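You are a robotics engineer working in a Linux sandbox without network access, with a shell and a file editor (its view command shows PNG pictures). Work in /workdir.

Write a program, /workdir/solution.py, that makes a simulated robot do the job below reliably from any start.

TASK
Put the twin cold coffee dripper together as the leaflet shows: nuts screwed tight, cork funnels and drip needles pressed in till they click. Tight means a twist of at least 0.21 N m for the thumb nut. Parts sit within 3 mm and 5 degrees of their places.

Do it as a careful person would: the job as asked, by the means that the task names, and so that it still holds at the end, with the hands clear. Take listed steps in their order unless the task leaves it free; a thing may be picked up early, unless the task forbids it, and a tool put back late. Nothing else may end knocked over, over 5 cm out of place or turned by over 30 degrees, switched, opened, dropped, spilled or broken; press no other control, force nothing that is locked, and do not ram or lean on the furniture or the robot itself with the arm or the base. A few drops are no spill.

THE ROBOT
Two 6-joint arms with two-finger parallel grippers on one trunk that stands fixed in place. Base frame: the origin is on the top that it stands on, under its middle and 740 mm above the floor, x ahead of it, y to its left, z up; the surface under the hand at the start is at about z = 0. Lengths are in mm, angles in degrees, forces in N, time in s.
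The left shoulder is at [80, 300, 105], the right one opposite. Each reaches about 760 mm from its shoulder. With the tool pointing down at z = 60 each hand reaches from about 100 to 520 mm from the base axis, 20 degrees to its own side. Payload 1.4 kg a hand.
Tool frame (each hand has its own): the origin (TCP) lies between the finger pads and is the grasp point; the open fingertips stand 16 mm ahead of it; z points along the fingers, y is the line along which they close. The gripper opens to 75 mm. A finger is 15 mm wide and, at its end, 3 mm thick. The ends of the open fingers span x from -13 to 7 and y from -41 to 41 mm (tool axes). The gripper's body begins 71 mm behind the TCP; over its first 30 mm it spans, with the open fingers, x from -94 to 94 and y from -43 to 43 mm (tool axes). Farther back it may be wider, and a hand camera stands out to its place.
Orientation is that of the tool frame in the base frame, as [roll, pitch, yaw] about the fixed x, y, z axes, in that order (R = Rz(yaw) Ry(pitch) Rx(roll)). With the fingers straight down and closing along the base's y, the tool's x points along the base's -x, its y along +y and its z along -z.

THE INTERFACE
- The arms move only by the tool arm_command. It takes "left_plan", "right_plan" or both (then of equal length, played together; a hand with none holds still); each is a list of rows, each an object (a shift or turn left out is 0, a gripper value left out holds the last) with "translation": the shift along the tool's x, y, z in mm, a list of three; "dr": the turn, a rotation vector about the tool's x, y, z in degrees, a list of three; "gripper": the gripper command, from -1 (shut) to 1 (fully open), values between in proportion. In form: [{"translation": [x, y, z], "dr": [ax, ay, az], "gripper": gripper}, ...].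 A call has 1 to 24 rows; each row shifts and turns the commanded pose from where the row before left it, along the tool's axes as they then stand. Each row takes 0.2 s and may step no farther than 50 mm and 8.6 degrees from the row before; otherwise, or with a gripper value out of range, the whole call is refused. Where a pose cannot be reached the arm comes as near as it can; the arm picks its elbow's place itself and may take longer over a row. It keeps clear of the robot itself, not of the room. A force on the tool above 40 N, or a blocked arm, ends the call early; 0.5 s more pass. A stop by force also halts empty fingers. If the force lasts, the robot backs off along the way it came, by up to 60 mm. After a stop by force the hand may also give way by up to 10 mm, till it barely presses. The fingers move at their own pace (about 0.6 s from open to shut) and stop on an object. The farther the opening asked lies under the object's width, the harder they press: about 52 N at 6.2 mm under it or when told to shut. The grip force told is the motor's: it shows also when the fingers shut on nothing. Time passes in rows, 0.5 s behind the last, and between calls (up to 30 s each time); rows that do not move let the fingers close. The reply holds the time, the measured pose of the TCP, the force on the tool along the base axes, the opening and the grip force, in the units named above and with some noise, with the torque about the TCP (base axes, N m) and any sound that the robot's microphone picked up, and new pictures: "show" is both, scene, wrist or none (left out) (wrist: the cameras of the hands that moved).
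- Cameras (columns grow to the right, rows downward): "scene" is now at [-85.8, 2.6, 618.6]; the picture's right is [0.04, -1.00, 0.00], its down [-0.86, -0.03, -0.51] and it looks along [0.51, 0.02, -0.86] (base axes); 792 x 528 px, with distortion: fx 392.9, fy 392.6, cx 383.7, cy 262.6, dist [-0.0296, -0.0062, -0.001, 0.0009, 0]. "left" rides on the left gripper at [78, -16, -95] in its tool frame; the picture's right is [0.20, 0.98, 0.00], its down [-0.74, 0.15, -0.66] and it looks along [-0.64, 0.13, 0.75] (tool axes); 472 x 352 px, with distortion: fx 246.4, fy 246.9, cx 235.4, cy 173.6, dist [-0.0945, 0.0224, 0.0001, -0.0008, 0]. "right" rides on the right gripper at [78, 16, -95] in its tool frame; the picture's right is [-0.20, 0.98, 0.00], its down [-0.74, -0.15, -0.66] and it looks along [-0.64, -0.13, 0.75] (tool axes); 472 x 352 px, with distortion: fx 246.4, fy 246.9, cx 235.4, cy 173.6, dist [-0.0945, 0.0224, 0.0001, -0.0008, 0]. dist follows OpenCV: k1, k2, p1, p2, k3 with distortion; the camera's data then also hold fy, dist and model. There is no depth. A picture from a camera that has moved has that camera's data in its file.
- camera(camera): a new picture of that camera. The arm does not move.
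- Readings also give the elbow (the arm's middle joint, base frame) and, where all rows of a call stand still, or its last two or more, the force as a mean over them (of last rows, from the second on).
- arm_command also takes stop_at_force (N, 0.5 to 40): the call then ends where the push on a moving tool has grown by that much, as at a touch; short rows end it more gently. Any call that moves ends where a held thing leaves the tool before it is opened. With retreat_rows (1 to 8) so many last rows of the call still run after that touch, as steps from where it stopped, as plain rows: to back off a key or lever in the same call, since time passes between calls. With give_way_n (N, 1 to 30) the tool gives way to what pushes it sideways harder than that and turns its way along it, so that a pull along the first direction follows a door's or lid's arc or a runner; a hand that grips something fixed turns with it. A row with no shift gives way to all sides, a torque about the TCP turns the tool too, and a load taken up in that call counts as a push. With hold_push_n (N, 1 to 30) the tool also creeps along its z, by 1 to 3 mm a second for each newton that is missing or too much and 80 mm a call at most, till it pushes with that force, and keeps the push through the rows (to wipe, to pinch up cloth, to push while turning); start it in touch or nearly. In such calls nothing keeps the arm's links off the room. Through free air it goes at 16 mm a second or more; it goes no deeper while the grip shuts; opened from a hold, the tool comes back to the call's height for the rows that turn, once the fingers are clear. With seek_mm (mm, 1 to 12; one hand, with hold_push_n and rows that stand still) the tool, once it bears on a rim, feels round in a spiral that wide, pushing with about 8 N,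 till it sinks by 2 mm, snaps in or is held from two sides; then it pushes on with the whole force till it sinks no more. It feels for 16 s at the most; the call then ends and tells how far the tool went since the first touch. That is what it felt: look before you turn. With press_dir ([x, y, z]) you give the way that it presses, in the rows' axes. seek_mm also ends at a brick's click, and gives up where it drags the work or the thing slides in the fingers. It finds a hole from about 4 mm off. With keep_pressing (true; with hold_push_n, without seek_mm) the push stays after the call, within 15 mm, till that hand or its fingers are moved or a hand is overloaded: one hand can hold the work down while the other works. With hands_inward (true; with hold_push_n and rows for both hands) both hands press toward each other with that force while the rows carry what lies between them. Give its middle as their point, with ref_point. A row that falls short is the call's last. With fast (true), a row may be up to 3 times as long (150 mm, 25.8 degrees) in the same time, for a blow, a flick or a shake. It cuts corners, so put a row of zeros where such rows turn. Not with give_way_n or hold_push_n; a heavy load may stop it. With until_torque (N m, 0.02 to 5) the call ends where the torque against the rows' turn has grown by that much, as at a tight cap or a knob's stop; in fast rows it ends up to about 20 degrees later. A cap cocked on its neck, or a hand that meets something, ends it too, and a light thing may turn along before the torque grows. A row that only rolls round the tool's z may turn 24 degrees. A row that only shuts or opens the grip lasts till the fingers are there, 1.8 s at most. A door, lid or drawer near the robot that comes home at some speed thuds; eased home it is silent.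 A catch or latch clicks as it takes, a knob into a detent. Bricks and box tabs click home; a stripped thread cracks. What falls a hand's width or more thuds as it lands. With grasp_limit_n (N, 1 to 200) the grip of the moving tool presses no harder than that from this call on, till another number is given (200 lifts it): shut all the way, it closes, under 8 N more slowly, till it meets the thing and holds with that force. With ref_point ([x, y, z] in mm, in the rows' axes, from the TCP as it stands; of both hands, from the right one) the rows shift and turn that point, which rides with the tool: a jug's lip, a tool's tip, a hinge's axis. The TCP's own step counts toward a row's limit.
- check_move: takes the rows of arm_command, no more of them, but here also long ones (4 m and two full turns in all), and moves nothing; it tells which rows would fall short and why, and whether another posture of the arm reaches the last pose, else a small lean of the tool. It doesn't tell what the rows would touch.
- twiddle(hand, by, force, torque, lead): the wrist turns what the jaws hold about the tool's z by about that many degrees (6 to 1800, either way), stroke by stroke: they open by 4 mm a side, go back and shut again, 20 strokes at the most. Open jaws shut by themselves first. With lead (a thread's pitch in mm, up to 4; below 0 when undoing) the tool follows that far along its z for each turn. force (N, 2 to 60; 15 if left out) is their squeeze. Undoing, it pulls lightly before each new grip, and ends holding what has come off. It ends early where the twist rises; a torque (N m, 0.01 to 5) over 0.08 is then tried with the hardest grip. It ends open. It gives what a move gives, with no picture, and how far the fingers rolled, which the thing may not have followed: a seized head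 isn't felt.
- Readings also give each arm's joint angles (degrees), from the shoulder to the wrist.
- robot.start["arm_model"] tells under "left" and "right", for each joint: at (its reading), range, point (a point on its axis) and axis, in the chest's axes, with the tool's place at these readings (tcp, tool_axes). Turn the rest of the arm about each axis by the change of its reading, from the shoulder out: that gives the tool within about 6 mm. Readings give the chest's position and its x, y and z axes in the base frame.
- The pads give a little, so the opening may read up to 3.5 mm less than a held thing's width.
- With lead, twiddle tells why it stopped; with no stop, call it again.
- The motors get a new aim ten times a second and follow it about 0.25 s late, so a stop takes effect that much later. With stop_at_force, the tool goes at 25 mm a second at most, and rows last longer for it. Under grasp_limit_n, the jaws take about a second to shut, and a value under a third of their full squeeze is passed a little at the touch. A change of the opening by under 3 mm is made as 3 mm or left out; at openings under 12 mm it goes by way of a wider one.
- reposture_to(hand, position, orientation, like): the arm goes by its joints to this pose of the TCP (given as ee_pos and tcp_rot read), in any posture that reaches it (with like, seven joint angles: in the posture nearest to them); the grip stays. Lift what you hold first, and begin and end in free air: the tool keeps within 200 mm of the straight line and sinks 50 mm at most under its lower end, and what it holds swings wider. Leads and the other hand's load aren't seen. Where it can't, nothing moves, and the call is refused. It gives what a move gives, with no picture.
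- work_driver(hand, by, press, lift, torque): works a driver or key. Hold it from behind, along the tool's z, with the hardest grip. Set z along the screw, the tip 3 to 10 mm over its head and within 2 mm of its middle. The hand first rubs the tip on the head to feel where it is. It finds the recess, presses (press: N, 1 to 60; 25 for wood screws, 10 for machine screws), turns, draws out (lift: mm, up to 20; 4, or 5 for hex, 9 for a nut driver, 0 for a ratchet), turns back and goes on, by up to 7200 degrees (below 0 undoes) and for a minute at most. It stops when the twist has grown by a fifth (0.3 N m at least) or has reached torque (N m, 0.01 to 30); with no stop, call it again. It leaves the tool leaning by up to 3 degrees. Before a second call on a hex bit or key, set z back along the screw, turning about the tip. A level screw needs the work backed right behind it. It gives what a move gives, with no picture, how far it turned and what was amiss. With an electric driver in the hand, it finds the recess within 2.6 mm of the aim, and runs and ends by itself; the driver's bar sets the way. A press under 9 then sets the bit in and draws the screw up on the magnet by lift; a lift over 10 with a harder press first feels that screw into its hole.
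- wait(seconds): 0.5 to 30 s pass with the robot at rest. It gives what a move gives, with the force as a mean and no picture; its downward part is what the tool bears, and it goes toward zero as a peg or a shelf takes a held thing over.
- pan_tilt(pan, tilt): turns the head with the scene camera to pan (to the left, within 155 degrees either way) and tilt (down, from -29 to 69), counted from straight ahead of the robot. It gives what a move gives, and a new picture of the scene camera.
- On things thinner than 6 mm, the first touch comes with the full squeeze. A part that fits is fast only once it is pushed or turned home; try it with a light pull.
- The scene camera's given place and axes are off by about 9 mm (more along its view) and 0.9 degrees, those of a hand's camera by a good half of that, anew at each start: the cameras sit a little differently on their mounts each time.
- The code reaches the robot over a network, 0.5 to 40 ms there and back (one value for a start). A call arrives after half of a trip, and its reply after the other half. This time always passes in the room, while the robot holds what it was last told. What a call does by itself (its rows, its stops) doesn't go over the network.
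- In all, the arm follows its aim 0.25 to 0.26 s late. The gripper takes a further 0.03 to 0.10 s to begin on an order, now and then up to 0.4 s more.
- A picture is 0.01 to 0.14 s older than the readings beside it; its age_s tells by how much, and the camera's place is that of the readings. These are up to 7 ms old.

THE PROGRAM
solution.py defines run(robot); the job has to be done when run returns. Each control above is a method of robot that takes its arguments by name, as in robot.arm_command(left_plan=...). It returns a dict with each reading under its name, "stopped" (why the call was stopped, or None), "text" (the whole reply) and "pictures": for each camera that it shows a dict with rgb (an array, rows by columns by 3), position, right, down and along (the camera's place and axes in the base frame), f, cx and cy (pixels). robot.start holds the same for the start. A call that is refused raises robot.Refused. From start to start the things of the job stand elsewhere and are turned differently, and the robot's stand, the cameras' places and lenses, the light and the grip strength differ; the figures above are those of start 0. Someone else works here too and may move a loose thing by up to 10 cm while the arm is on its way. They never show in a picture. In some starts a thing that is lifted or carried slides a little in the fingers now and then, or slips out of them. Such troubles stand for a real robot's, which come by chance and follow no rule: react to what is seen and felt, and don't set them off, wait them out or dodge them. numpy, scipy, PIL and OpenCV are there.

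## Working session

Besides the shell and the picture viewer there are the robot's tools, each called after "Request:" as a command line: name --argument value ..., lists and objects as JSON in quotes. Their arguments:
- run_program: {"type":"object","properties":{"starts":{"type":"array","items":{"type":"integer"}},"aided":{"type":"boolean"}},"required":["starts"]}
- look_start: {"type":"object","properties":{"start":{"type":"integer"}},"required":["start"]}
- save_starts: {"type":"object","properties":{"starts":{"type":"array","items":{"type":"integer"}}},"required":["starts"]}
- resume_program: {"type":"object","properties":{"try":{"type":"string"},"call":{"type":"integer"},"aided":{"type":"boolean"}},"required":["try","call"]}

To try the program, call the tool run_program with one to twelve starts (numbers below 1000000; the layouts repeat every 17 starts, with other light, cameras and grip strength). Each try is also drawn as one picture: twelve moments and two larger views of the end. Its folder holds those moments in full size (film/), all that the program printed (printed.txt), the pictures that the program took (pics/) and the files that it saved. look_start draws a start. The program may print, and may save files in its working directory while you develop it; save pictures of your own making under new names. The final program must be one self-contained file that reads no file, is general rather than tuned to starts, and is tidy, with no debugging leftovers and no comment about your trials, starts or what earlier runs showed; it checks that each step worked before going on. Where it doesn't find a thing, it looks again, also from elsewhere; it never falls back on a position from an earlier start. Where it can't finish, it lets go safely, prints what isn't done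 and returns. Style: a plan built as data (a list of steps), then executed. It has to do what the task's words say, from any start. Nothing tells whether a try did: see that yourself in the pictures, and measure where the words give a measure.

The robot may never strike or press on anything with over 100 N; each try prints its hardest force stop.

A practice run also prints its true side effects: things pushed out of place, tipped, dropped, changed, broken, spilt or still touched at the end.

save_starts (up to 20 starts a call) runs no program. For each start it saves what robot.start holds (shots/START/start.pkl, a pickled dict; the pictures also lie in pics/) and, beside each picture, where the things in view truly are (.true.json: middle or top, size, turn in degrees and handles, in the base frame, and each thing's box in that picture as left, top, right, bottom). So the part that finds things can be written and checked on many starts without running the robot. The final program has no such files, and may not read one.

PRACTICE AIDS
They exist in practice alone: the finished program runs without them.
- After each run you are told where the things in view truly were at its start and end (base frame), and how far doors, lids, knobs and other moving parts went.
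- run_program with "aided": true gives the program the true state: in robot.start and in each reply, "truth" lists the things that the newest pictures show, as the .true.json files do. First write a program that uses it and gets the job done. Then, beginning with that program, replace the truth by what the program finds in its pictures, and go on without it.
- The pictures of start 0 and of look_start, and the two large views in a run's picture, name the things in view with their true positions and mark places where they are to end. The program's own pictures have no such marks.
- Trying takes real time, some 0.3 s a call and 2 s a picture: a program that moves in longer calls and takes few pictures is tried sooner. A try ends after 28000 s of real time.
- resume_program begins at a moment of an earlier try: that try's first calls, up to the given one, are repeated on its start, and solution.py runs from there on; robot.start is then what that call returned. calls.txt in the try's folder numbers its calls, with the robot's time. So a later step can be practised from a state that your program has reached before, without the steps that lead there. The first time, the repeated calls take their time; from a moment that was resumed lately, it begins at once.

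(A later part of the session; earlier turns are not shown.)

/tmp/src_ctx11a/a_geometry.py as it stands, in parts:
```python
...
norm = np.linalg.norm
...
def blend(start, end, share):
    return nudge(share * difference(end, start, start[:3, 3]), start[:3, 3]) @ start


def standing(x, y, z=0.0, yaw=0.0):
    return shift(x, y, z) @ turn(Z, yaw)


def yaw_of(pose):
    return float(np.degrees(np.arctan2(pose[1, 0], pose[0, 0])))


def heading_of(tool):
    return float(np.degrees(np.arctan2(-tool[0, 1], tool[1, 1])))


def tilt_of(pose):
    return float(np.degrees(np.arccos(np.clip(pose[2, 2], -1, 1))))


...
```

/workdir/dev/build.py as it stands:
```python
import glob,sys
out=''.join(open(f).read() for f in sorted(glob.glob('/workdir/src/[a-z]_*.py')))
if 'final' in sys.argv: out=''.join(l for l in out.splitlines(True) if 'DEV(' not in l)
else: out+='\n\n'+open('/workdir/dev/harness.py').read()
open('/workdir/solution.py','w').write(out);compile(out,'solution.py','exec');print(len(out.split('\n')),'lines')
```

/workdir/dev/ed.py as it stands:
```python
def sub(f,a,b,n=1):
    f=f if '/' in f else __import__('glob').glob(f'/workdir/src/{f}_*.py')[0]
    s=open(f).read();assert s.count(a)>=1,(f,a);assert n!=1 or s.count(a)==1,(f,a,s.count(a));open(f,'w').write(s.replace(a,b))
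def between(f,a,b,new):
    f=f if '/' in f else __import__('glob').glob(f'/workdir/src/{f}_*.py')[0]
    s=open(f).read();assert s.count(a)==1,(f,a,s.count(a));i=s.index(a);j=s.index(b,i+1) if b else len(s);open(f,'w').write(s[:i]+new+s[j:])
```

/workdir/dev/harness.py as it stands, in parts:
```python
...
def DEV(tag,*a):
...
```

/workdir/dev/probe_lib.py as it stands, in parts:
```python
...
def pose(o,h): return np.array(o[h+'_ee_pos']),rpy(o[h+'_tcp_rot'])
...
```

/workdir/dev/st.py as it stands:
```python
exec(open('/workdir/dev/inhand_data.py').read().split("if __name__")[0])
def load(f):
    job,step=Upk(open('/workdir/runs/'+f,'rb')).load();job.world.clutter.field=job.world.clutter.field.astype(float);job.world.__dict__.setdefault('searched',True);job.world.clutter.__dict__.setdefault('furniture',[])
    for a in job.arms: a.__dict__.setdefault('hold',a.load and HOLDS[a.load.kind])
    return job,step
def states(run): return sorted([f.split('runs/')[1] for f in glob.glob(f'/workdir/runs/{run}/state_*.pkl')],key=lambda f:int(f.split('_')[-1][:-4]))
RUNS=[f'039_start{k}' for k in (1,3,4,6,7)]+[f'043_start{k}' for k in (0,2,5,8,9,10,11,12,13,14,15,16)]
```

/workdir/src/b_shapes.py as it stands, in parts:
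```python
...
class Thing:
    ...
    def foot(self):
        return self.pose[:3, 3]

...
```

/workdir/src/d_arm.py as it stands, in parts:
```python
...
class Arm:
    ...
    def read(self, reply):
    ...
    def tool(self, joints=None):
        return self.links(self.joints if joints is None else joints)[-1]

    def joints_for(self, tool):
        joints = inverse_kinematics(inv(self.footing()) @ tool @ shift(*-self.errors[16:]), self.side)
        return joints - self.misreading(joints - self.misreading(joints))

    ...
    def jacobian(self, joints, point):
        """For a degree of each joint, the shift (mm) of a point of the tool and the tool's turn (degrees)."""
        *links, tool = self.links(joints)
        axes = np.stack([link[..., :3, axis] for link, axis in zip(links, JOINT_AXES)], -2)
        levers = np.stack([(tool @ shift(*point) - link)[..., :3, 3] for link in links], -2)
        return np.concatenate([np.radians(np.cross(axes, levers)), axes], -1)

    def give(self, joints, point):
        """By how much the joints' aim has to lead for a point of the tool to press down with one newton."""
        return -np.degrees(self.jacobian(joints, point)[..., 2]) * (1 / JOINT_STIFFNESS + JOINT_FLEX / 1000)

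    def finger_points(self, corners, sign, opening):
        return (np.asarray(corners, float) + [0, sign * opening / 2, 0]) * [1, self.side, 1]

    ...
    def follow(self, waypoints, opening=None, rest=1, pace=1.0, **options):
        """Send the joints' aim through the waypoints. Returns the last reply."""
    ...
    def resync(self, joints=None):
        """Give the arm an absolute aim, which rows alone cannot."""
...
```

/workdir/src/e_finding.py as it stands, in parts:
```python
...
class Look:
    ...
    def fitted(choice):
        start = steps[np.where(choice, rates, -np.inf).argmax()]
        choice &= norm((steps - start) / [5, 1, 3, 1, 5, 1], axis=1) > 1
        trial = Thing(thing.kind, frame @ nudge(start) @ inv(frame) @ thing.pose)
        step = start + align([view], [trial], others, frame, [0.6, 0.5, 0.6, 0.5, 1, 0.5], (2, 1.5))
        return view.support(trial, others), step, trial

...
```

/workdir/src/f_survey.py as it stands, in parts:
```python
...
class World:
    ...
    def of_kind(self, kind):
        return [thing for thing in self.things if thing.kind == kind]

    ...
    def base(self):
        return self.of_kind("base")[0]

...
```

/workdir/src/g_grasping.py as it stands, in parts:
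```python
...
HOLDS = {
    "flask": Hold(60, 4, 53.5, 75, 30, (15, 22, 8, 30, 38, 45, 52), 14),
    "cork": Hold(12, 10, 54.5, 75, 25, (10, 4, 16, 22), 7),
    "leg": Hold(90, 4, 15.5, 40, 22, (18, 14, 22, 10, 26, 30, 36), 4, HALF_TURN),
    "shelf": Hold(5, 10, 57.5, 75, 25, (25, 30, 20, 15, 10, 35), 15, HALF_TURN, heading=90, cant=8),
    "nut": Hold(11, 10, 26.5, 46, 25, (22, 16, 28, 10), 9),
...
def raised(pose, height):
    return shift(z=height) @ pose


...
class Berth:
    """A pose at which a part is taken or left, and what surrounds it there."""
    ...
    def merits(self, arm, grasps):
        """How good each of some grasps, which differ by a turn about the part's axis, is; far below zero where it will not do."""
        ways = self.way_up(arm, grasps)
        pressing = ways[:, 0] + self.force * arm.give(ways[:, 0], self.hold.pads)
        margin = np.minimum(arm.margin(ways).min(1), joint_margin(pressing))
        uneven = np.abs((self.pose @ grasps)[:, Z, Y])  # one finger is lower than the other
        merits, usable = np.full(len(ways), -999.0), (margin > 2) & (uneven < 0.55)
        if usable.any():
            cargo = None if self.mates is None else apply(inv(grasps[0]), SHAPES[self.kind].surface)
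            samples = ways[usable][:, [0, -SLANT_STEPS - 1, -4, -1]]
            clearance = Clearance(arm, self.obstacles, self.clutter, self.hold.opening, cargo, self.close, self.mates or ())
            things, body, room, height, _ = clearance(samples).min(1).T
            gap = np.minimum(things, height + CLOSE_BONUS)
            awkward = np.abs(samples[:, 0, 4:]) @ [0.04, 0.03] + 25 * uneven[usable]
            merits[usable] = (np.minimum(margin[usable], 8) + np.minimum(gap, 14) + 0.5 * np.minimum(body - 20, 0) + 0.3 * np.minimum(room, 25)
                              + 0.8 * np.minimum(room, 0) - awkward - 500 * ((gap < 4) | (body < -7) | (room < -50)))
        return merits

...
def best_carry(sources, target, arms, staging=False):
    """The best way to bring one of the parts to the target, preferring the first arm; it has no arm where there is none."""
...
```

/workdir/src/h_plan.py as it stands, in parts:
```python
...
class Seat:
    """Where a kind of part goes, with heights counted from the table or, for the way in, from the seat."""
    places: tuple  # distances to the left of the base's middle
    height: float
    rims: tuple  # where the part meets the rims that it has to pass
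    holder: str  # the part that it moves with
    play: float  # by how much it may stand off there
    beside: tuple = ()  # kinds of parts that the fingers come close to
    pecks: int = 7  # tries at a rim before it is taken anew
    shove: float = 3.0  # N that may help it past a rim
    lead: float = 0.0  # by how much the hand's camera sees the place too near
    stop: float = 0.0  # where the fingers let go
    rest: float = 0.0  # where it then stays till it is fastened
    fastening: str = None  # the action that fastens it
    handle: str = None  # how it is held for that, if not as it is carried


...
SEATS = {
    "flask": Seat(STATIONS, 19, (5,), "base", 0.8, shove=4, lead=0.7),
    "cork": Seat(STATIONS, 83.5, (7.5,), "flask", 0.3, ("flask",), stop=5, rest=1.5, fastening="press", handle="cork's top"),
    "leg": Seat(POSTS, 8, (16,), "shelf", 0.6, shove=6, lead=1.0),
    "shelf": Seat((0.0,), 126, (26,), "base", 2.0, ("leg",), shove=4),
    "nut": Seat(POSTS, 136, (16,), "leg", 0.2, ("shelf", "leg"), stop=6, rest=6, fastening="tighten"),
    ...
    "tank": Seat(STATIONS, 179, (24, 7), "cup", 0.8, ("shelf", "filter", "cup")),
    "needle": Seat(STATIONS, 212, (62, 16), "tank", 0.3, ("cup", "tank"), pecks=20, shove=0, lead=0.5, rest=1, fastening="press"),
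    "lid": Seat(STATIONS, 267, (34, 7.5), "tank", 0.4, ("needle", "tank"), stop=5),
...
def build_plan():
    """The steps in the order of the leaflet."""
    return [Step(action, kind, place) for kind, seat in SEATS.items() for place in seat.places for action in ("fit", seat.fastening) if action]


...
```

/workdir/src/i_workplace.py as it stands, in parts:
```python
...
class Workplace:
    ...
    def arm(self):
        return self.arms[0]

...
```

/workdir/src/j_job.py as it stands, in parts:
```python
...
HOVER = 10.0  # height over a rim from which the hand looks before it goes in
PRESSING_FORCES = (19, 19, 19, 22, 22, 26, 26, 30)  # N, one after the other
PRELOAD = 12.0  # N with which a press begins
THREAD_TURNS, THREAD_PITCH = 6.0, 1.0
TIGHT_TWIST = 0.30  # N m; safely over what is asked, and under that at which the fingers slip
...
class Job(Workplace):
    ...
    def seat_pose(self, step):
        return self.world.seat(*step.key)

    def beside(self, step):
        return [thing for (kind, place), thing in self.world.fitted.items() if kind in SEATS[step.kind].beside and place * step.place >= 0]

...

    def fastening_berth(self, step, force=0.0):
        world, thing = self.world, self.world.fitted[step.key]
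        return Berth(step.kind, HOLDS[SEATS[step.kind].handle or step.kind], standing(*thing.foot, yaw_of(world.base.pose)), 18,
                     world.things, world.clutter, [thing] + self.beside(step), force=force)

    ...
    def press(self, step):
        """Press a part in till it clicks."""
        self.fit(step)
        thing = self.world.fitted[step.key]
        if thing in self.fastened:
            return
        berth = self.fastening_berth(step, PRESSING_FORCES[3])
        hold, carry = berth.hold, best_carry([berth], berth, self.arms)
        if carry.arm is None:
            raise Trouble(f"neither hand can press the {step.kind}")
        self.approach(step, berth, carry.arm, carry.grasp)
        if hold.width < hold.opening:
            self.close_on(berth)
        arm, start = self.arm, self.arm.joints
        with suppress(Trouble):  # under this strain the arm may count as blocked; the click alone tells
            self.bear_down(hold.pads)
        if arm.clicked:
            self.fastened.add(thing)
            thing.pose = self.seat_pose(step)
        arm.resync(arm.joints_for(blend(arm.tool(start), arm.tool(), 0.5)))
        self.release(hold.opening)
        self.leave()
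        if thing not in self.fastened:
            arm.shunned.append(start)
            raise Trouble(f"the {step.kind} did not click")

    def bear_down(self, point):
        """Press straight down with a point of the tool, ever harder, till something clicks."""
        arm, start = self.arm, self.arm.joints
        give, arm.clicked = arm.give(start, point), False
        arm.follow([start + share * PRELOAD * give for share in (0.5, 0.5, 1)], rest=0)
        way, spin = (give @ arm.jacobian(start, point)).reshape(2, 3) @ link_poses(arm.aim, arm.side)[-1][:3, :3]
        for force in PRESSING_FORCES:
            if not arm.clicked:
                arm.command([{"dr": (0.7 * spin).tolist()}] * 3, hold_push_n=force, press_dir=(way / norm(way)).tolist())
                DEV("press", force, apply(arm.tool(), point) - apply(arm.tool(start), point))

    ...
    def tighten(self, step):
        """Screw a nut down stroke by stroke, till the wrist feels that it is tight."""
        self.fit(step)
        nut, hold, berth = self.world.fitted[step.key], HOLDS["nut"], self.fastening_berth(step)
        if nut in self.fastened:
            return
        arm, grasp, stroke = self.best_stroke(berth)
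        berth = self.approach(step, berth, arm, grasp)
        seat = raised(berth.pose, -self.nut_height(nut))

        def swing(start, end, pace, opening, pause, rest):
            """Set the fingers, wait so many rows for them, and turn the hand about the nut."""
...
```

```bash
cd /workdir && grep -h -A14 "STEP press the .* needle" runs/04[37]_start*/log.txt runs/039*/log.txt | grep -v "^route\|^view\|^locate\|^truth" | cut -c1-150 | head -150; cat dev/exp_block.py | head -60; cat dev/harness.py
```

```text
STEP press the left needle state_685.pkl sim 1322.6 real 2582
  #686 arm_command left t=1324.2 real=1.8 rows=3 F=[1.0, -1.3, 2.5] w=33.6 
  #687 arm_command left t=1326.5 real=2.3 rows=8 F=[-0.3, 0.6, 1.1] w=33.6 
   pic v242_seat.jpg
  #688 arm_command left t=1328.1 real=1.3 rows=3 F=[2.1, 2.0, 3.9] w=33.6 
  #689 arm_command left t=1329.0 real=0.9 rows=1 F=[1.2, 1.2, 2.2] w=33.6 
  #690 arm_command left t=1330.0 real=1.1 rows=1 F=[-2.0, -0.3, -2.2] w=33.6 
  #691 arm_command left t=1331.9 real=4.4 rows=5 F=[-0.5, 0.3, 0.9] w=10.8 
  #692 arm_command left t=1333.6 real=5.0 rows=5 F=[1.7, -0.5, 10.8] w=10.8 
  #693 arm_command left t=1334.9 real=3.9 rows=3 F=[1.5, 0.7, 12.6] w=10.8 
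press 19 [-2.34  1.08 -7.48]
  #694 arm_command left t=1336.2 real=3.9 rows=3 F=[0.0, 0.7, 13.4] w=10.8 {'heard': 'snap'}
press 19 [-1.58  0.92 -9.27]
--
STEP press the right needle state_716.pkl sim 1377.6 real 2665
  #717 arm_command left t=1379.3 real=1.6 rows=3 F=[-0.1, -1.0, 2.9] w=34.5 
  #718 arm_command left t=1381.5 real=2.6 rows=8 F=[-0.8, -1.0, 0.2] w=34.5 
   pic v253_seat.jpg
  #719 arm_command left t=1383.3 real=1.5 rows=3 F=[0.1, -0.7, 2.8] w=34.5 
  #720 arm_command left t=1385.2 real=4.5 rows=5 F=[-0.4, -1.0, 0.8] w=10.8 
  #721 arm_command left t=1386.9 real=5.0 rows=5 F=[-0.9, 0.7, 11.1] w=10.8 
  #722 arm_command left t=1388.2 real=4.4 rows=3 F=[1.0, -0.4, 14.6] w=10.8 
press 19 [-1.22 -0.17 -7.87]
  #723 arm_command left t=1390.0 real=6.0 rows=3 F=[-0.1, 1.1, 15.7] w=10.8 {'heard': 'snap'}
press 19 [ -1.25  -1.15 -10.17]
  #724 reposture_to left t=1391.0 real=3.4 rows=0 F=[-2.2, 1.0, -0.8] w=10.8 
  #725 arm_command left t=1392.0 real=3.3 rows=1 F=[-1.6, 0.5, 0.0] w=10.8 
--
STEP press the left needle state_479.pkl sim 1040.0 real 2135
  #480 arm_command left t=1041.6 real=1.3 rows=3 F=[-0.4, -1.1, -0.5] w=33.6 
  #481 arm_command left t=1043.9 real=2.6 rows=8 F=[-0.6, -0.6, 0.8] w=33.6 
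   pic v164_seat.jpg
  #482 arm_command left t=1045.5 real=1.9 rows=3 F=[1.8, -0.5, 3.1] w=33.6 
  #483 arm_command left t=1046.4 real=0.9 rows=1 F=[1.0, -1.0, 2.0] w=33.6 
  #484 arm_command left t=1047.3 real=1.1 rows=1 F=[-1.2, 0.1, -2.3] w=33.6 
  #485 arm_command left t=1048.2 real=1.0 rows=1 F=[-2.6, -0.3, -5.3] w=33.6 
  #486 arm_command left t=1050.1 real=5.1 rows=5 F=[-1.8, 0.3, -0.3] w=10.5 
  #487 arm_command left t=1051.8 real=5.6 rows=5 F=[1.7, -0.5, 12.8] w=10.5 
  #488 arm_command left t=1053.0 real=4.3 rows=3 F=[1.4, -0.1, 14.9] w=10.5 {'heard': 'snap'}
press 19 [-1.93 -1.06 -8.34]
  #489 reposture_to left t=1054.0 real=3.3 rows=0 F=[-3.8, 1.2, 0.7] w=10.5 
--
STEP press the right needle state_513.pkl sim 1099.8 real 2244
  #514 arm_command left t=1101.5 real=1.7 rows=3 F=[-0.9, -0.2, 0.6] w=33.6 
  #515 arm_command left t=1103.8 real=3.0 rows=8 F=[-0.6, -0.6, 1.7] w=33.6 
   pic v177_seat.jpg
  #516 arm_command left t=1105.5 real=2.1 rows=3 F=[2.0, -2.3, 2.5] w=33.6 
  #517 arm_command left t=1107.4 real=6.1 rows=5 F=[0.7, -0.3, 0.6] w=10.7 
  #518 arm_command left t=1109.1 real=6.3 rows=5 F=[-1.9, 1.4, 10.4] w=10.7 
  #519 arm_command left t=1110.3 real=5.1 rows=3 F=[0.0, 0.7, 16.3] w=10.7 {'heard': 'snap'}
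press 19 [-0.81  0.31 -6.54]
  #520 reposture_to left t=1111.8 real=5.6 rows=0 F=[-2.4, 0.3, -0.1] w=10.7 
  #521 arm_command left t=1112.7 real=3.9 rows=1 F=[1.1, -0.1, 1.7] w=10.7 
  #522 arm_command left t=1114.4 real=3.7 rows=4 F=[0.1, -0.6, 0.1] w=33.6 
  #523 arm_command left t=1117.1 real=2.8 rows=10 F=[-0.3, 0.5, -1.6] w=33.6 
--
STEP press the left needle state_502.pkl sim 1153.3 real 2194
  #503 arm_command left t=1155.0 real=1.5 rows=3 F=[0.9, 1.0, 0.6] w=33.6 
  #504 arm_command left t=1157.3 real=2.4 rows=8 F=[0.6, -0.1, 1.7] w=33.6 
   pic v175_seat.jpg
  #505 arm_command left t=1158.9 real=1.5 rows=3 F=[1.9, 0.3, 2.1] w=33.6 
  #506 arm_command left t=1159.8 real=0.8 rows=1 F=[2.0, -0.5, 2.6] w=33.6 
  #507 arm_command left t=1161.7 real=4.0 rows=5 F=[1.2, -0.9, 2.4] w=10.5 
  #508 arm_command left t=1163.3 real=5.7 rows=5 F=[0.2, -0.5, 12.2] w=10.5 
  #509 arm_command left t=1164.6 real=4.2 rows=3 F=[-0.2, 0.4, 12.1] w=10.5 {'heard': 'snap'}
press 19 [-0.26  1.05 -8.29]
  #510 reposture_to left t=1165.6 real=3.6 rows=0 F=[-2.1, 2.7, 0.7] w=10.5 
  #511 arm_command left t=1166.5 real=2.4 rows=1 F=[0.5, 0.0, 1.9] w=10.5 
  #512 arm_command left t=1168.2 real=2.8 rows=4 F=[1.3, -1.0, 1.3] w=33.6 
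--
STEP press the right needle state_537.pkl sim 1215.0 real 2301
  #538 arm_command left t=1216.8 real=2.4 rows=3 F=[-0.3, 1.0, 0.5] w=33.6 
  #539 arm_command left t=1219.1 real=2.7 rows=8 F=[-2.5, 0.8, -2.7] w=33.6 
   pic v186_seat.jpg
  #540 arm_command left t=1220.7 real=1.4 rows=3 F=[1.4, -2.0, 3.7] w=33.6 
  #541 arm_command left t=1221.6 real=1.0 rows=1 F=[1.0, -1.9, 2.0] w=33.6 
  #542 arm_command left t=1223.6 real=5.2 rows=5 F=[0.9, -1.4, 0.6] w=10.5 
  #543 arm_command left t=1225.3 real=7.0 rows=5 F=[1.3, -1.2, 13.2] w=10.5 
  #544 arm_command left t=1226.5 real=4.0 rows=3 F=[-0.8, 0.5, 13.7] w=10.5 {'heard': 'snap'}
press 19 [-0.67  1.76 -6.26]
  #545 reposture_to left t=1227.5 real=2.9 rows=0 F=[1.7, -2.0, 2.8] w=10.5 
  #546 arm_command left t=1228.4 real=2.8 rows=1 F=[-0.8, 0.5, 0.2] w=10.5 
  #547 arm_command left t=1230.1 real=2.7 rows=4 F=[0.1, -0.3, -0.4] w=33.6 
--
STEP press the left needle state_448.pkl sim 1050.0 real 1948
  #449 arm_command left t=1052.3 real=2.3 rows=5 F=[-1.2, -0.4, 0.7] w=33.6 
  #450 arm_command left t=1054.6 real=3.0 rows=8 F=[-1.2, -0.2, 1.7] w=33.6 
   pic v153_seat.jpg
  #451 arm_command left t=1056.2 real=1.7 rows=3 F=[1.7, -1.3, 3.9] w=33.6 
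  #452 arm_command left t=1057.1 real=0.9 rows=1 F=[1.9, -1.7, 4.8] w=33.6 
  #453 arm_command left t=1059.0 real=5.4 rows=5 F=[1.4, -0.9, 2.7] w=10.8 
  #454 arm_command left t=1060.7 real=6.4 rows=5 F=[0.1, -1.1, 11.9] w=10.8 
  #455 arm_command left t=1061.9 real=4.3 rows=3 F=[-1.1, 0.9, 13.0] w=10.8 {'heard': 'snap'}
press 19 [ 0.69  0.83 -8.29]
  #456 reposture_to left t=1062.9 real=3.8 rows=0 F=[-2.5, 2.2, 0.5] w=10.8 
  #457 arm_command left t=1063.8 real=4.7 rows=1 F=[0.0, -0.9, -0.1] w=10.8 
  #458 arm_command left t=1066.4 real=5.6 rows=4 F=[0.1, -0.3, 0.2] w=33.6 
--
STEP press the right needle state_482.pkl sim 1114.0 real 2064
  #483 arm_command left t=1115.6 real=1.4 rows=3 F=[-2.3, 1.5, -3.6] w=33.6 
  #484 arm_command left t=1117.9 real=3.3 rows=8 F=[0.2, -0.2, 1.1] w=33.6 
   pic v167_seat.jpg
  #485 arm_command left t=1119.5 real=1.9 rows=3 F=[1.2, -2.3, 3.1] w=33.6 
  #486 arm_command left t=1120.4 real=1.1 rows=1 F=[2.5, -1.9, 3.1] w=33.6 
  #487 arm_command left t=1122.3 real=6.0 rows=5 F=[0.4, -1.8, 1.1] w=10.8 
  #488 arm_command left t=1124.0 real=6.6 rows=5 F=[0.9, -0.7, 13.1] w=10.8 
  #489 arm_command left t=1125.2 real=4.4 rows=3 F=[-0.9, 1.9, 12.9] w=10.8 {'heard': 'snap'}
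press 19 [-0.58  0.68 -5.68]
  #490 reposture_to left t=1126.2 real=2.6 rows=0 F=[0.9, -1.8, 1.7] w=10.8 
  #491 arm_command left t=1127.1 real=2.9 rows=1 F=[-0.8, 1.1, 0.4] w=10.8 
  #492 arm_command left t=1128.7 real=2.6 rows=4 F=[-0.5, 0.5, 0.4] w=33.6 
--
STEP press the left needle state_554.pkl sim 1132.0 real 1773
  #555 arm_command left t=1133.4 real=1.6 rows=3 F=[0.3, 0.9, 2.0] w=33.5 
  #556 arm_command left t=1135.5 real=3.3 rows=8 F=[-0.7, 0.5, 2.5] w=33.5 
   pic v191_seat.jpg
  #557 arm_command left t=1136.9 real=1.7 rows=3 F=[1.8, -3.1, 3.1] w=33.5 
settle [ 0.49 -1.07 -2.63] [1.8, -3.1, 3.1]
  #558 arm_command left t=1137.6 real=1.0 rows=1 F=[2.4, -2.5, 2.9] w=33.5 
settle [-0.08 -0.09  0.43] [2.4, -2.5, 2.9]
  #559 arm_command left t=1139.3 real=6.6 rows=5 F=[1.8, -1.7, 2.8] w=10.6 
  #560 arm_command left t=1141.0 real=7.1 rows=5 F=[-2.2, 1.1, 9.7] w=10.6 
  #561 arm_command left t=1142.1 real=4.3 rows=3 F=[-2.0, 2.0, 13.7] w=10.6 {'heard': 'snap'}
press 19 [-1.1   1.66 -5.81]
  #562 reposture_to left t=1142.9 real=3.8 rows=0 F=[1.5, -1.4, 2.8] w=10.6 
--
STEP press the right needle state_605.pkl sim 1217.3 real 1907
  #606 arm_command left t=1218.8 real=1.2 rows=3 F=[-2.4, 4.3, -6.7] w=33.5 
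  #607 arm_command left t=1221.0 real=2.1 rows=8 F=[-1.2, 2.5, -0.9] w=33.5 
   pic v210_seat.jpg
  #608 arm_command left t=1222.5 real=1.1 rows=3 F=[-0.7, 2.1, -2.3] w=33.5 
settle [ 1.69 -0.86 -4.31] [-0.7, 2.1, -2.3]
  #609 arm_command left t=1223.3 real=0.6 rows=1 F=[0.8, 0.6, -2.1] w=33.5 
settle [ 0.95 -0.21 -1.85] [0.8, 0.6, -2.1]
  #610 arm_command left t=1224.0 real=0.6 rows=1 F=[1.8, -0.9, 0.2] w=33.5 
settle [ 0.81 -0.07 -1.12] [1.8, -0.9, 0.2]
  #611 arm_command left t=1225.7 real=4.2 rows=5 F=[1.8, -2.7, 3.4] w=10.6 
  #612 arm_command left t=1227.2 real=4.9 rows=5 F=[1.4, -0.8, 12.5] w=10.6 
  #613 arm_command left t=1228.8 real=4.7 rows=3 F=[-1.3, 0.4, 0.2] w=10.6 {'stopped': 'stopped in row 3 (left hand): the arm was blocked; the command
--
STEP press the left needle state_535.pkl sim 1126.2 real 1801
  #536 arm_command left t=1127.6 real=1.7 rows=3 F=[-1.8, 1.1, -0.6] w=33.5 
  #537 arm_command left t=1129.8 real=3.1 rows=8 F=[0.1, 0.4, 2.0] w=33.5 
   pic v185_seat.jpg
  #538 arm_command left t=1131.2 real=1.9 rows=3 F=[1.3, -1.8, 2.9] w=33.5 
settle [0.4  0.03 0.01] [1.3, -1.8, 2.9]
  #539 arm_command left t=1133.0 real=6.4 rows=5 F=[1.9, 0.0, 2.9] w=10.5 
  #540 arm_command left t=1134.5 real=6.4 rows=5 F=[0.7, 1.1, 12.2] w=10.8 
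  #541 arm_command left t=1135.6 real=4.2 rows=3 F=[-0.6, 0.7, 12.1] w=10.8 
press 19 [-0.03  0.66 -7.59]
def run(robot):
    job=Job(robot);arm=job.arms[0];arm.resync()
    pads=np.array([0,0,15.]);first=True
    for lean,head,y in ((50,-45,-30),):
      for pre,rows,gain,tw in ((70,2,.5,0),(70,2,.25,0),(70,2,0,0),(70,2,1,2),(70,3,.6,1.5),(70,2,.7,0)):
        def go(tool): arm.follow([arm.joints_for(tool)],opening=0,rest=2)
        tool=tool_pose((370,y,24),head,lean)@shift(*-pads)
        if first: arm.follow([np.r_[arm.aim[0],TRAVEL_POSTURE[1:]],np.r_[-40,TRAVEL_POSTURE[1:]]],opening=0);first=False
        go(raised(tool,120));go(raised(tool,30));go(raised(tool,-10))
        start=arm.joints;give=arm.give(start,pads);F=[];c=norm(give@arm.jacobian(start,np.zeros(3))[:,:3])
        P=lambda j:link_poses(j,arm.side)[-1]
        try:
                arm.follow([start + share * pre/c * give for share in (0.5, 0.5, 1)], rest=0)
                way, spin = (give @ arm.jacobian(start, pads)).reshape(2, 3) @ P(arm.aim)[:3, :3]
                dj=np.linalg.solve(arm.jacobian(start,pads).T,[0,0,0,0,0,1.]);st=inv(P(arm.aim))@P(arm.aim+dj)
                for k,force in enumerate((19,19,19,19,22,22,22)):
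                    s=tw*(1 if k%4 in(0,3) else -1)
                    r=arm.command([{"dr": (gain * spin+s*rotation_vector(st)).tolist(),"translation":(s*st[:3,3]).tolist()}] * rows, hold_push_n=force, press_dir=(way / norm(way)).tolist())
                    d=difference(arm.tool(),arm.tool(start),apply(arm.tool(start),pads));f=r['left_contact_force']
                    F.append(f"{f[2]:.0f}/{(f[0]-f[1])*.707:.0f}N r{(d[3]+d[4])*.707:.0f},{d[5]:.0f}")
                print('never',end=' ')
        except Trouble as e: print('BLOCKED',end=' ')
        print(rows,gain,tw,' | '.join(F),difference(arm.tool(),arm.tool(start),apply(arm.tool(start),pads)).round(1))
        arm.resync(start);go(raised(tool,40))
import pickle,time,sys,os,traceback
np.set_printoptions(precision=2,suppress=True,linewidth=250)
NAMES={'coffee flask':'flask','cork funnel':'cork','dripper leg':'leg','dripper shelf':'shelf','thumb nut':'nut','grounds cup':'cup','mesh filter':'filter','water tank':'tank','drip needle':'needle','tank lid':'lid'}
class Log:
    def __init__(s,r,n=0): s.r=r; s.start=r.start; s.Refused=r.Refused; s.f=open('log.txt','w'); s.n=n; s.k=0; s.t0=time.time(); s.truth=[]; s.clock=0; s.y0=0
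    def __getattr__(s,n):
        def f(**k):
            t=time.time()
            try: o=getattr(s.r,n)(**k)
            except s.r.Refused as e: s.say('  REFUSED',n,e);raise
            s.n+=1;s.clock=o.get('clock',s.clock)
            if o.get('pictures'): s.truth=o.get('truth',[])
            h='left' if 'left_plan' in k or k.get('hand')=='left' or k.get('camera')=='left' else 'right'
            extra={a:b for a,b in o.items() if not a.startswith(('left_','right_','chest','head','text','truth','pictures','clock','left joints','right joints')) and b is not None}
            s.say(f"  #{s.n} {n} {h} t={o.get('clock')} real={time.time()-t:.1f} rows={len(k.get(h+'_plan',[]))} F={o.get(h+'_contact_force')} w={o.get(h+'_grip_width')} {extra or ''}")
            return o
        return f
    def say(s,*a): print(*[round(x,2) if isinstance(x,float) else x for x in a],file=s.f,flush=True)
def draw(view,things,others=None,S=2,col=(0,255,0),img=None):
    if img is None: img=cv2.resize(view.rgb,None,fx=S,fy=S,interpolation=cv2.INTER_CUBIC)
    for t in things:
        P,_=view.visible_edges(t,things if others is None else others,5)
        for u in view.project(P): cv2.circle(img,tuple(np.round(((u+.5)*S-.5)*8).astype(int)),7,col,-1,cv2.LINE_AA,3)
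    return img
class Pk(pickle.Pickler):
    def persistent_id(s,o):
        if o is LOG: return ('log',)
        if isinstance(o,type) and globals().get(o.__name__) is o and o.__module__==Thing.__module__: return ('cls',o.__name__)
        if isinstance(o,Shape):
            for k,v in SHAPES.items():
                if v is o: return ('shape',k)
        if isinstance(o,View): return ('none',)
class Upk(pickle.Unpickler):
    def persistent_load(s,p): return LOG if p[0]=='log' else globals()[p[1]] if p[0]=='cls' else SHAPES[p[1]] if p[0]=='shape' else None
def DEV(tag,*a):
    if tag=='view':
        name,view,things,others=a;LOG.k+=1;f=f'v{LOG.k:03d}_{name}.jpg';cv2.imwrite(f,np.ascontiguousarray(draw(view,things,others)[...,::-1]),[1,88]);LOG.say('   pic',f)
    elif tag=='truth':
        arm,th=a;c=[t for t in LOG.truth if NAMES.get(t['name'])==th.kind];mid=apply(th.pose,[0,0,th.shape.height/2])
        if c:
            t=min(c,key=lambda t:norm(np.array(t['centre'])-mid));LOG.say('   truth',th.kind,t['centre'],t['foot_top_z'],'tilt',t['tilt'],'yaw',t['yaw'],'| believed-true',mid[:2]-t['centre'][:2],round(th.foot[2]-t['foot_top_z'][0],1),'tilt',round(tilt_of(th.pose),1))
    elif tag=='world':
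        LOG.y0=a[0].world.base.foot[1]
        for t in a[0].world.things: LOG.say('   thing',t.kind,t.foot,round(yaw_of(t.pose),1))
        for x in a[0].arms: LOG.say('   errors',x.name,x.errors)
    elif tag=='step':
        job,step=a;f=f'state_{LOG.n}.pkl';c=job.world.clutter;c.field=c.field.astype(np.float16);Pk(open(f,'wb')).dump((job,step));c.field=c.field.astype(float)
        LOG.say('STEP',str(step),f,'sim',LOG.clock,'real',round(time.time()-LOG.t0))
    else: LOG.say(tag,*a)
_run=run
def run(robot):
    global LOG
    conf=eval(open('/workdir/dev/conf.txt').read());LOG=Log(robot)
    try:
        if isinstance(conf.get('resume'),list):
            clock=lambda f:float([l for l in open('/workdir/runs/'+f.split('/')[0]+'/log.txt') if l.startswith('STEP') and f.split('/')[1] in l][0].split()[-3])
            conf['resume']=min(conf['resume'],key=lambda f:abs(clock(f)-robot.start['clock']))
        if conf.get('resume'):
            LOG.n=int(conf['resume'].split('_')[-1][:-4]);job,step=Upk(open('/workdir/runs/'+conf['resume'],'rb')).load();job.world.clutter.field=job.world.clutter.field.astype(float);job.world.clutter.__dict__.setdefault('furniture',[]);job.world.hints=[]
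            for a in job.arms: a.__dict__.setdefault('hold',a.load and HOLDS[a.load.kind])
            plan=build_plan();plan=plan[plan.index(step):][:conf.get('steps',99)]
            if conf.get('exp'): exec(open('/workdir/dev/'+conf['exp']).read(),dict(globals(),job=job,step=step))
            else:
                for st in plan: job.attempt(st)
                job.withdraw()
        else:
            if conf.get('steps'):
                full=build_plan();globals()['build_plan']=lambda:full[:conf['steps']]
            LOG.say('cwd',os.getcwd());dice=np.random.default_rng(int(abs(robot.start['left_ee_pos'][0])*10+abs(robot.start['right_ee_pos'][2])*1e4))
            if dice.random()<conf.get('inspect',0):
                old=Job.seems_seated;Job.seems_seated=lambda *a:old(*a) and False
            _run(LOG)
    except Exception: LOG.say('CRASH',traceback.format_exc());print('CRASH',traceback.format_exc()[-300:])
    if not conf.get('resume'): LOG.pan_tilt(pan=float(np.degrees(np.arctan2(LOG.y0,450))),tilt=48.)
    LOG.say('FINAL',[(NAMES.get(t['name'],t['name']),t['centre'],t['tilt']) for t in LOG.truth])
    LOG.say('END sim',LOG.clock,'real',round(time.time()-LOG.t0),'cpu',round(time.process_time()),'rss',__import__('resource').getrusage(0).ru_maxrss//1024)
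```

```bash
cd /workdir && cp -r src /tmp/src_ctx12a && cat > /tmp/e1.py <<'EOF'
exec(open('/workdir/dev/ed.py').read())
sub('d','''    def finger_points(self''','''    def softness(self, joints, point):
        """By how many mm the TCP's aim leads for each newton with which a point of the tool presses down."""
        return norm((self.give(joints, point)[..., None] * self.jacobian(joints, np.zeros(3))[..., :3]).sum(-2), axis=-1)

    def finger_points(self''')
sub('g','''            awkward = np.abs(samples[:, 0, 4:]) @ [0.04, 0.03] + 25 * uneven[usable]
''','''            awkward = np.abs(samples[:, 0, 4:]) @ [0.04, 0.03] + 25 * uneven[usable]
            if self.force:
                awkward += 6 * np.maximum(arm.softness(samples[:, 0], self.hold.pads) - 3.5, 0)
''')
sub('j','''PRESSING_FORCES = (19, 19, 19, 22, 22, 26, 26, 30)  # N, one after the other
PRELOAD = 12.0  # N with which a press begins
''','''PRESSING_FORCES = (19, 19, 19, 19, 22, 22, 22, 26, 26, 26, 30, 30)  # N, one after the other
PRELOAD = 12.0  # N with which a press begins
PRELOAD_LEAD = 66.0  # by which the aim may lead for that; the robot stops an arm that trails by much more
''')
sub('j','''self.fastening_berth(step, PRESSING_FORCES[3])''','''self.fastening_berth(step, SEATS[step.kind].force)''')
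sub('j','''        arm.resync(arm.joints_for(blend(arm.tool(start), arm.tool(), 0.5)))''','''        arm.resync(arm.joints_for(raised(arm.tool(start), -3.5)))''')
sub('j','''        arm.follow([start + share * PRELOAD * give for share in (0.5, 0.5, 1)], rest=0)
''','''        preload = min(PRELOAD, PRELOAD_LEAD / arm.softness(start, point))
        DEV("softness", arm.name, arm.softness(start, point), 180 - tilt_of(arm.tool()), heading_of(arm.tool()))
        arm.follow([start + share * preload * give for share in (0.5, 0.5, 1)], rest=0)
''')
sub('j','''[{"dr": (0.7 * spin).tolist()}] * 3''','''[{"dr": spin.tolist()}] * 2''')
sub('h','''    handle: str = None''','''    force: float = 0.0  # N that the arm has to be good for in that
    handle: str = None''')
sub('h','''fastening="press", handle="cork's top")''','''fastening="press", force=22, handle="cork's top")''')
sub('h','''rest=1, fastening="press")''','''rest=1, fastening="press", force=18)''')
sub('j','''    def fastening_berth(self, step, force=0.0):
        world, thing = self.world, self.world.fitted[step.key]
        return Berth(step.kind, HOLDS[SEATS[step.kind].handle or step.kind], standing(*thing.foot, yaw_of(world.base.pose)), 18,
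                     world.things, world.clutter, [thing] + self.beside(step), force=force)''','''    def fastening_berth(self, step):
        world, thing, seat = self.world, self.world.fitted[step.key], SEATS[step.kind]
        return Berth(step.kind, HOLDS[seat.handle or step.kind], standing(*thing.foot, yaw_of(world.base.pose)), 18,
                     world.things, world.clutter, [thing] + self.beside(step), force=seat.force)''')
sub('j','''self.fastening_berth(step, SEATS[step.kind].force)''','''self.fastening_berth(step)''')
EOF
python3 /tmp/e1.py; grep -n "blend" src/*; python3 dev/build.py; cat > /tmp/t5.py <<'EOF'
exec(open('/workdir/dev/st.py').read())
for run in ('043_start0','039_start1','039_start3','039_start4','039_start6','039_start7','043_start10'):
    job,_=load(states(run)[0]);w=job.world;out=[]
    for step in build_plan():
        if step.action=='fit':
            th=next(t for t in w.of_kind(step.kind) if t not in w.fitted.values());th.pose=job.seat_pose(step);w.fitted[step.key]=th
        if step.action=='press':
          for rev in (0,1):
            b=job.fastening_berth(step);t0=time.time();c=best_carry([b],b,job.arms[::-1] if rev else job.arms)
            j=c.arm.joints_for(b.pose@c.grasp)
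            out.append(f"{step.kind[0]}{step.place:.0f} {c.arm.name[0]} {c.arm.softness(j,b.hold.pads):.1f} L{180-tilt_of(c.grasp):.0f} h{heading_of(b.pose@c.grasp):.0f} m{c.merit:.0f}")
    print(run[4:],round(w.base.foot[1]),' | '.join(out))
EOF
export OMP_NUM_THREADS=1 OPENBLAS_NUM_THREADS=1; python3 /tmp/t5.py
```

```text
src/a_geometry.py:60:def blend(start, end, share):
2528 lines
start0 -27 c50 r 3.7 L16 h39 m49 | c50 l 3.6 L16 h-41 m51 | c-50 r 2.6 L10 h29 m55 | c-50 r 2.6 L10 h29 m52 | n50 r 6.2 L50 h79 m21 | n50 l 5.6 L62 h-91 m20 | n-50 r 5.1 L54 h79 m30 | n-50 r 5.1 L54 h79 m27
start1 66 c50 l 2.6 L10 h10 m52 | c50 l 2.6 L10 h10 m49 | c-50 r 3.1 L10 h50 m49 | c-50 r 3.1 L10 h50 m52 | n50 l 5.1 L62 h20 m27 | n50 l 5.1 L62 h20 m24 | n-50 r 5.9 L50 h10 m22 | n-50 r 5.9 L50 h10 m25
start3 273 c50 l 2.0 L10 h-0 m54 | c50 l 2.0 L10 h-0 m51 | c-50 l 2.1 L10 h-10 m54 | c-50 l 2.1 L10 h-10 m51 | n50 l 4.5 L50 h40 m37 | n50 l 4.5 L50 h40 m34 | n-50 l 4.3 L54 h30 m34 | n-50 l 4.3 L54 h30 m31
start4 -72 c50 r 2.9 L10 h40 m54 | c50 r 2.9 L10 h40 m51 | c-50 r 2.4 L10 h30 m55 | c-50 r 2.4 L10 h30 m52 | n50 r 5.5 L50 h80 m24 | n50 r 5.5 L50 h80 m21 | n-50 r 5.0 L54 h70 m32 | n-50 r 5.0 L54 h70 m29
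start6 -232 c50 r 2.2 L10 h20 m55 | c50 r 2.2 L10 h20 m52 | c-50 r 2.0 L10 h-0 m55 | c-50 r 2.0 L10 h-0 m52 | n50 r 4.7 L54 h-20 m35 | n50 r 4.7 L54 h-20 m32 | n-50 r 4.6 L50 h40 m35 | n-50 r 4.6 L50 h40 m32
start7 174 c50 l 2.1 L10 h-10 m54 | c50 l 2.1 L10 h-10 m51 | c-50 l 2.4 L10 h-30 m54 | c-50 l 2.4 L10 h-30 m51 | n50 l 4.5 L58 h-60 m33 | n50 l 4.5 L58 h-60 m30 | n-50 l 4.9 L50 h-70 m32 | n-50 l 4.9 L50 h-70 m29
start10 14 c50 l 2.6 L10 h-40 m54 | c50 l 2.6 L10 h-40 m51 | c-50 r 2.9 L10 h70 m50 | c-50 r 2.9 L10 h70 m53 | n50 l 4.9 L50 h-80 m33 | n50 l 4.9 L50 h-80 m30 | n-50 r 5.5 L50 h80 m25 | n-50 r 5.5 L50 h80 m28
```

```bash
cd /workdir && cat > /tmp/e1.py <<'EOF'
exec(open('/workdir/dev/ed.py').read())
sub('g','''6 * np.maximum(arm.softness(samples[:, 0], self.hold.pads) - 3.5, 0)''','''14 * np.maximum(arm.softness(samples[:, 0], self.hold.pads) - 4.5, 0)''')
EOF
python3 /tmp/e1.py; sed -n 56,68p src/a_geometry.py; python3 dev/build.py; export OMP_NUM_THREADS=1 OPENBLAS_NUM_THREADS=1; python3 /tmp/t5.py | cut -d'|' -f1,5-
```

```text
def apply(pose, points):
    return np.asarray(points, float) @ pose[:3, :3].T + pose[:3, 3]


def blend(start, end, share):
    return nudge(share * difference(end, start, start[:3, 3]), start[:3, 3]) @ start


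def standing(x, y, z=0.0, yaw=0.0):
    return shift(x, y, z) @ turn(Z, yaw)


def yaw_of(pose):
2528 lines
start0 -27 c50 r 3.7 L16 h39 m52 | n50 l 5.6 L62 h-91 m11 | n50 l 5.6 L62 h-91 m14 | n-50 r 4.8 L50 h79 m34 | n-50 r 4.8 L50 h79 m31
start1 66 c50 l 2.6 L10 h10 m52 | n50 l 5.1 L62 h20 m30 | n50 l 5.1 L62 h20 m27 | n-50 r 5.6 L62 h100 m13 | n-50 r 5.6 L62 h100 m16
start3 273 c50 l 2.0 L10 h-0 m54 | n50 l 4.5 L50 h40 m48 | n50 l 4.5 L50 h40 m45 | n-50 l 4.5 L62 h30 m44 | n-50 l 4.5 L62 h30 m41
start4 -72 c50 r 2.9 L10 h40 m54 | n50 r 5.5 L50 h80 m20 | n50 r 5.5 L50 h80 m17 | n-50 r 4.7 L62 h80 m38 | n-50 r 4.7 L62 h80 m35
start6 -232 c50 r 2.2 L10 h20 m55 | n50 r 4.5 L50 h-20 m44 | n50 r 4.5 L50 h-20 m41 | n-50 r 4.6 L50 h40 m46 | n-50 r 4.6 L50 h40 m43
start7 174 c50 l 2.1 L10 h-10 m54 | n50 l 4.5 L58 h-60 m45 | n50 l 4.5 L58 h-60 m42 | n-50 l 4.8 L50 h10 m38 | n-50 l 4.8 L50 h10 m35
start10 14 c50 l 2.6 L10 h-40 m54 | n50 l 4.9 L50 h-80 m39 | n50 l 4.9 L50 h-80 m36 | n-50 r 5.3 L58 h90 m22 | n-50 r 5.3 L58 h90 m25
```

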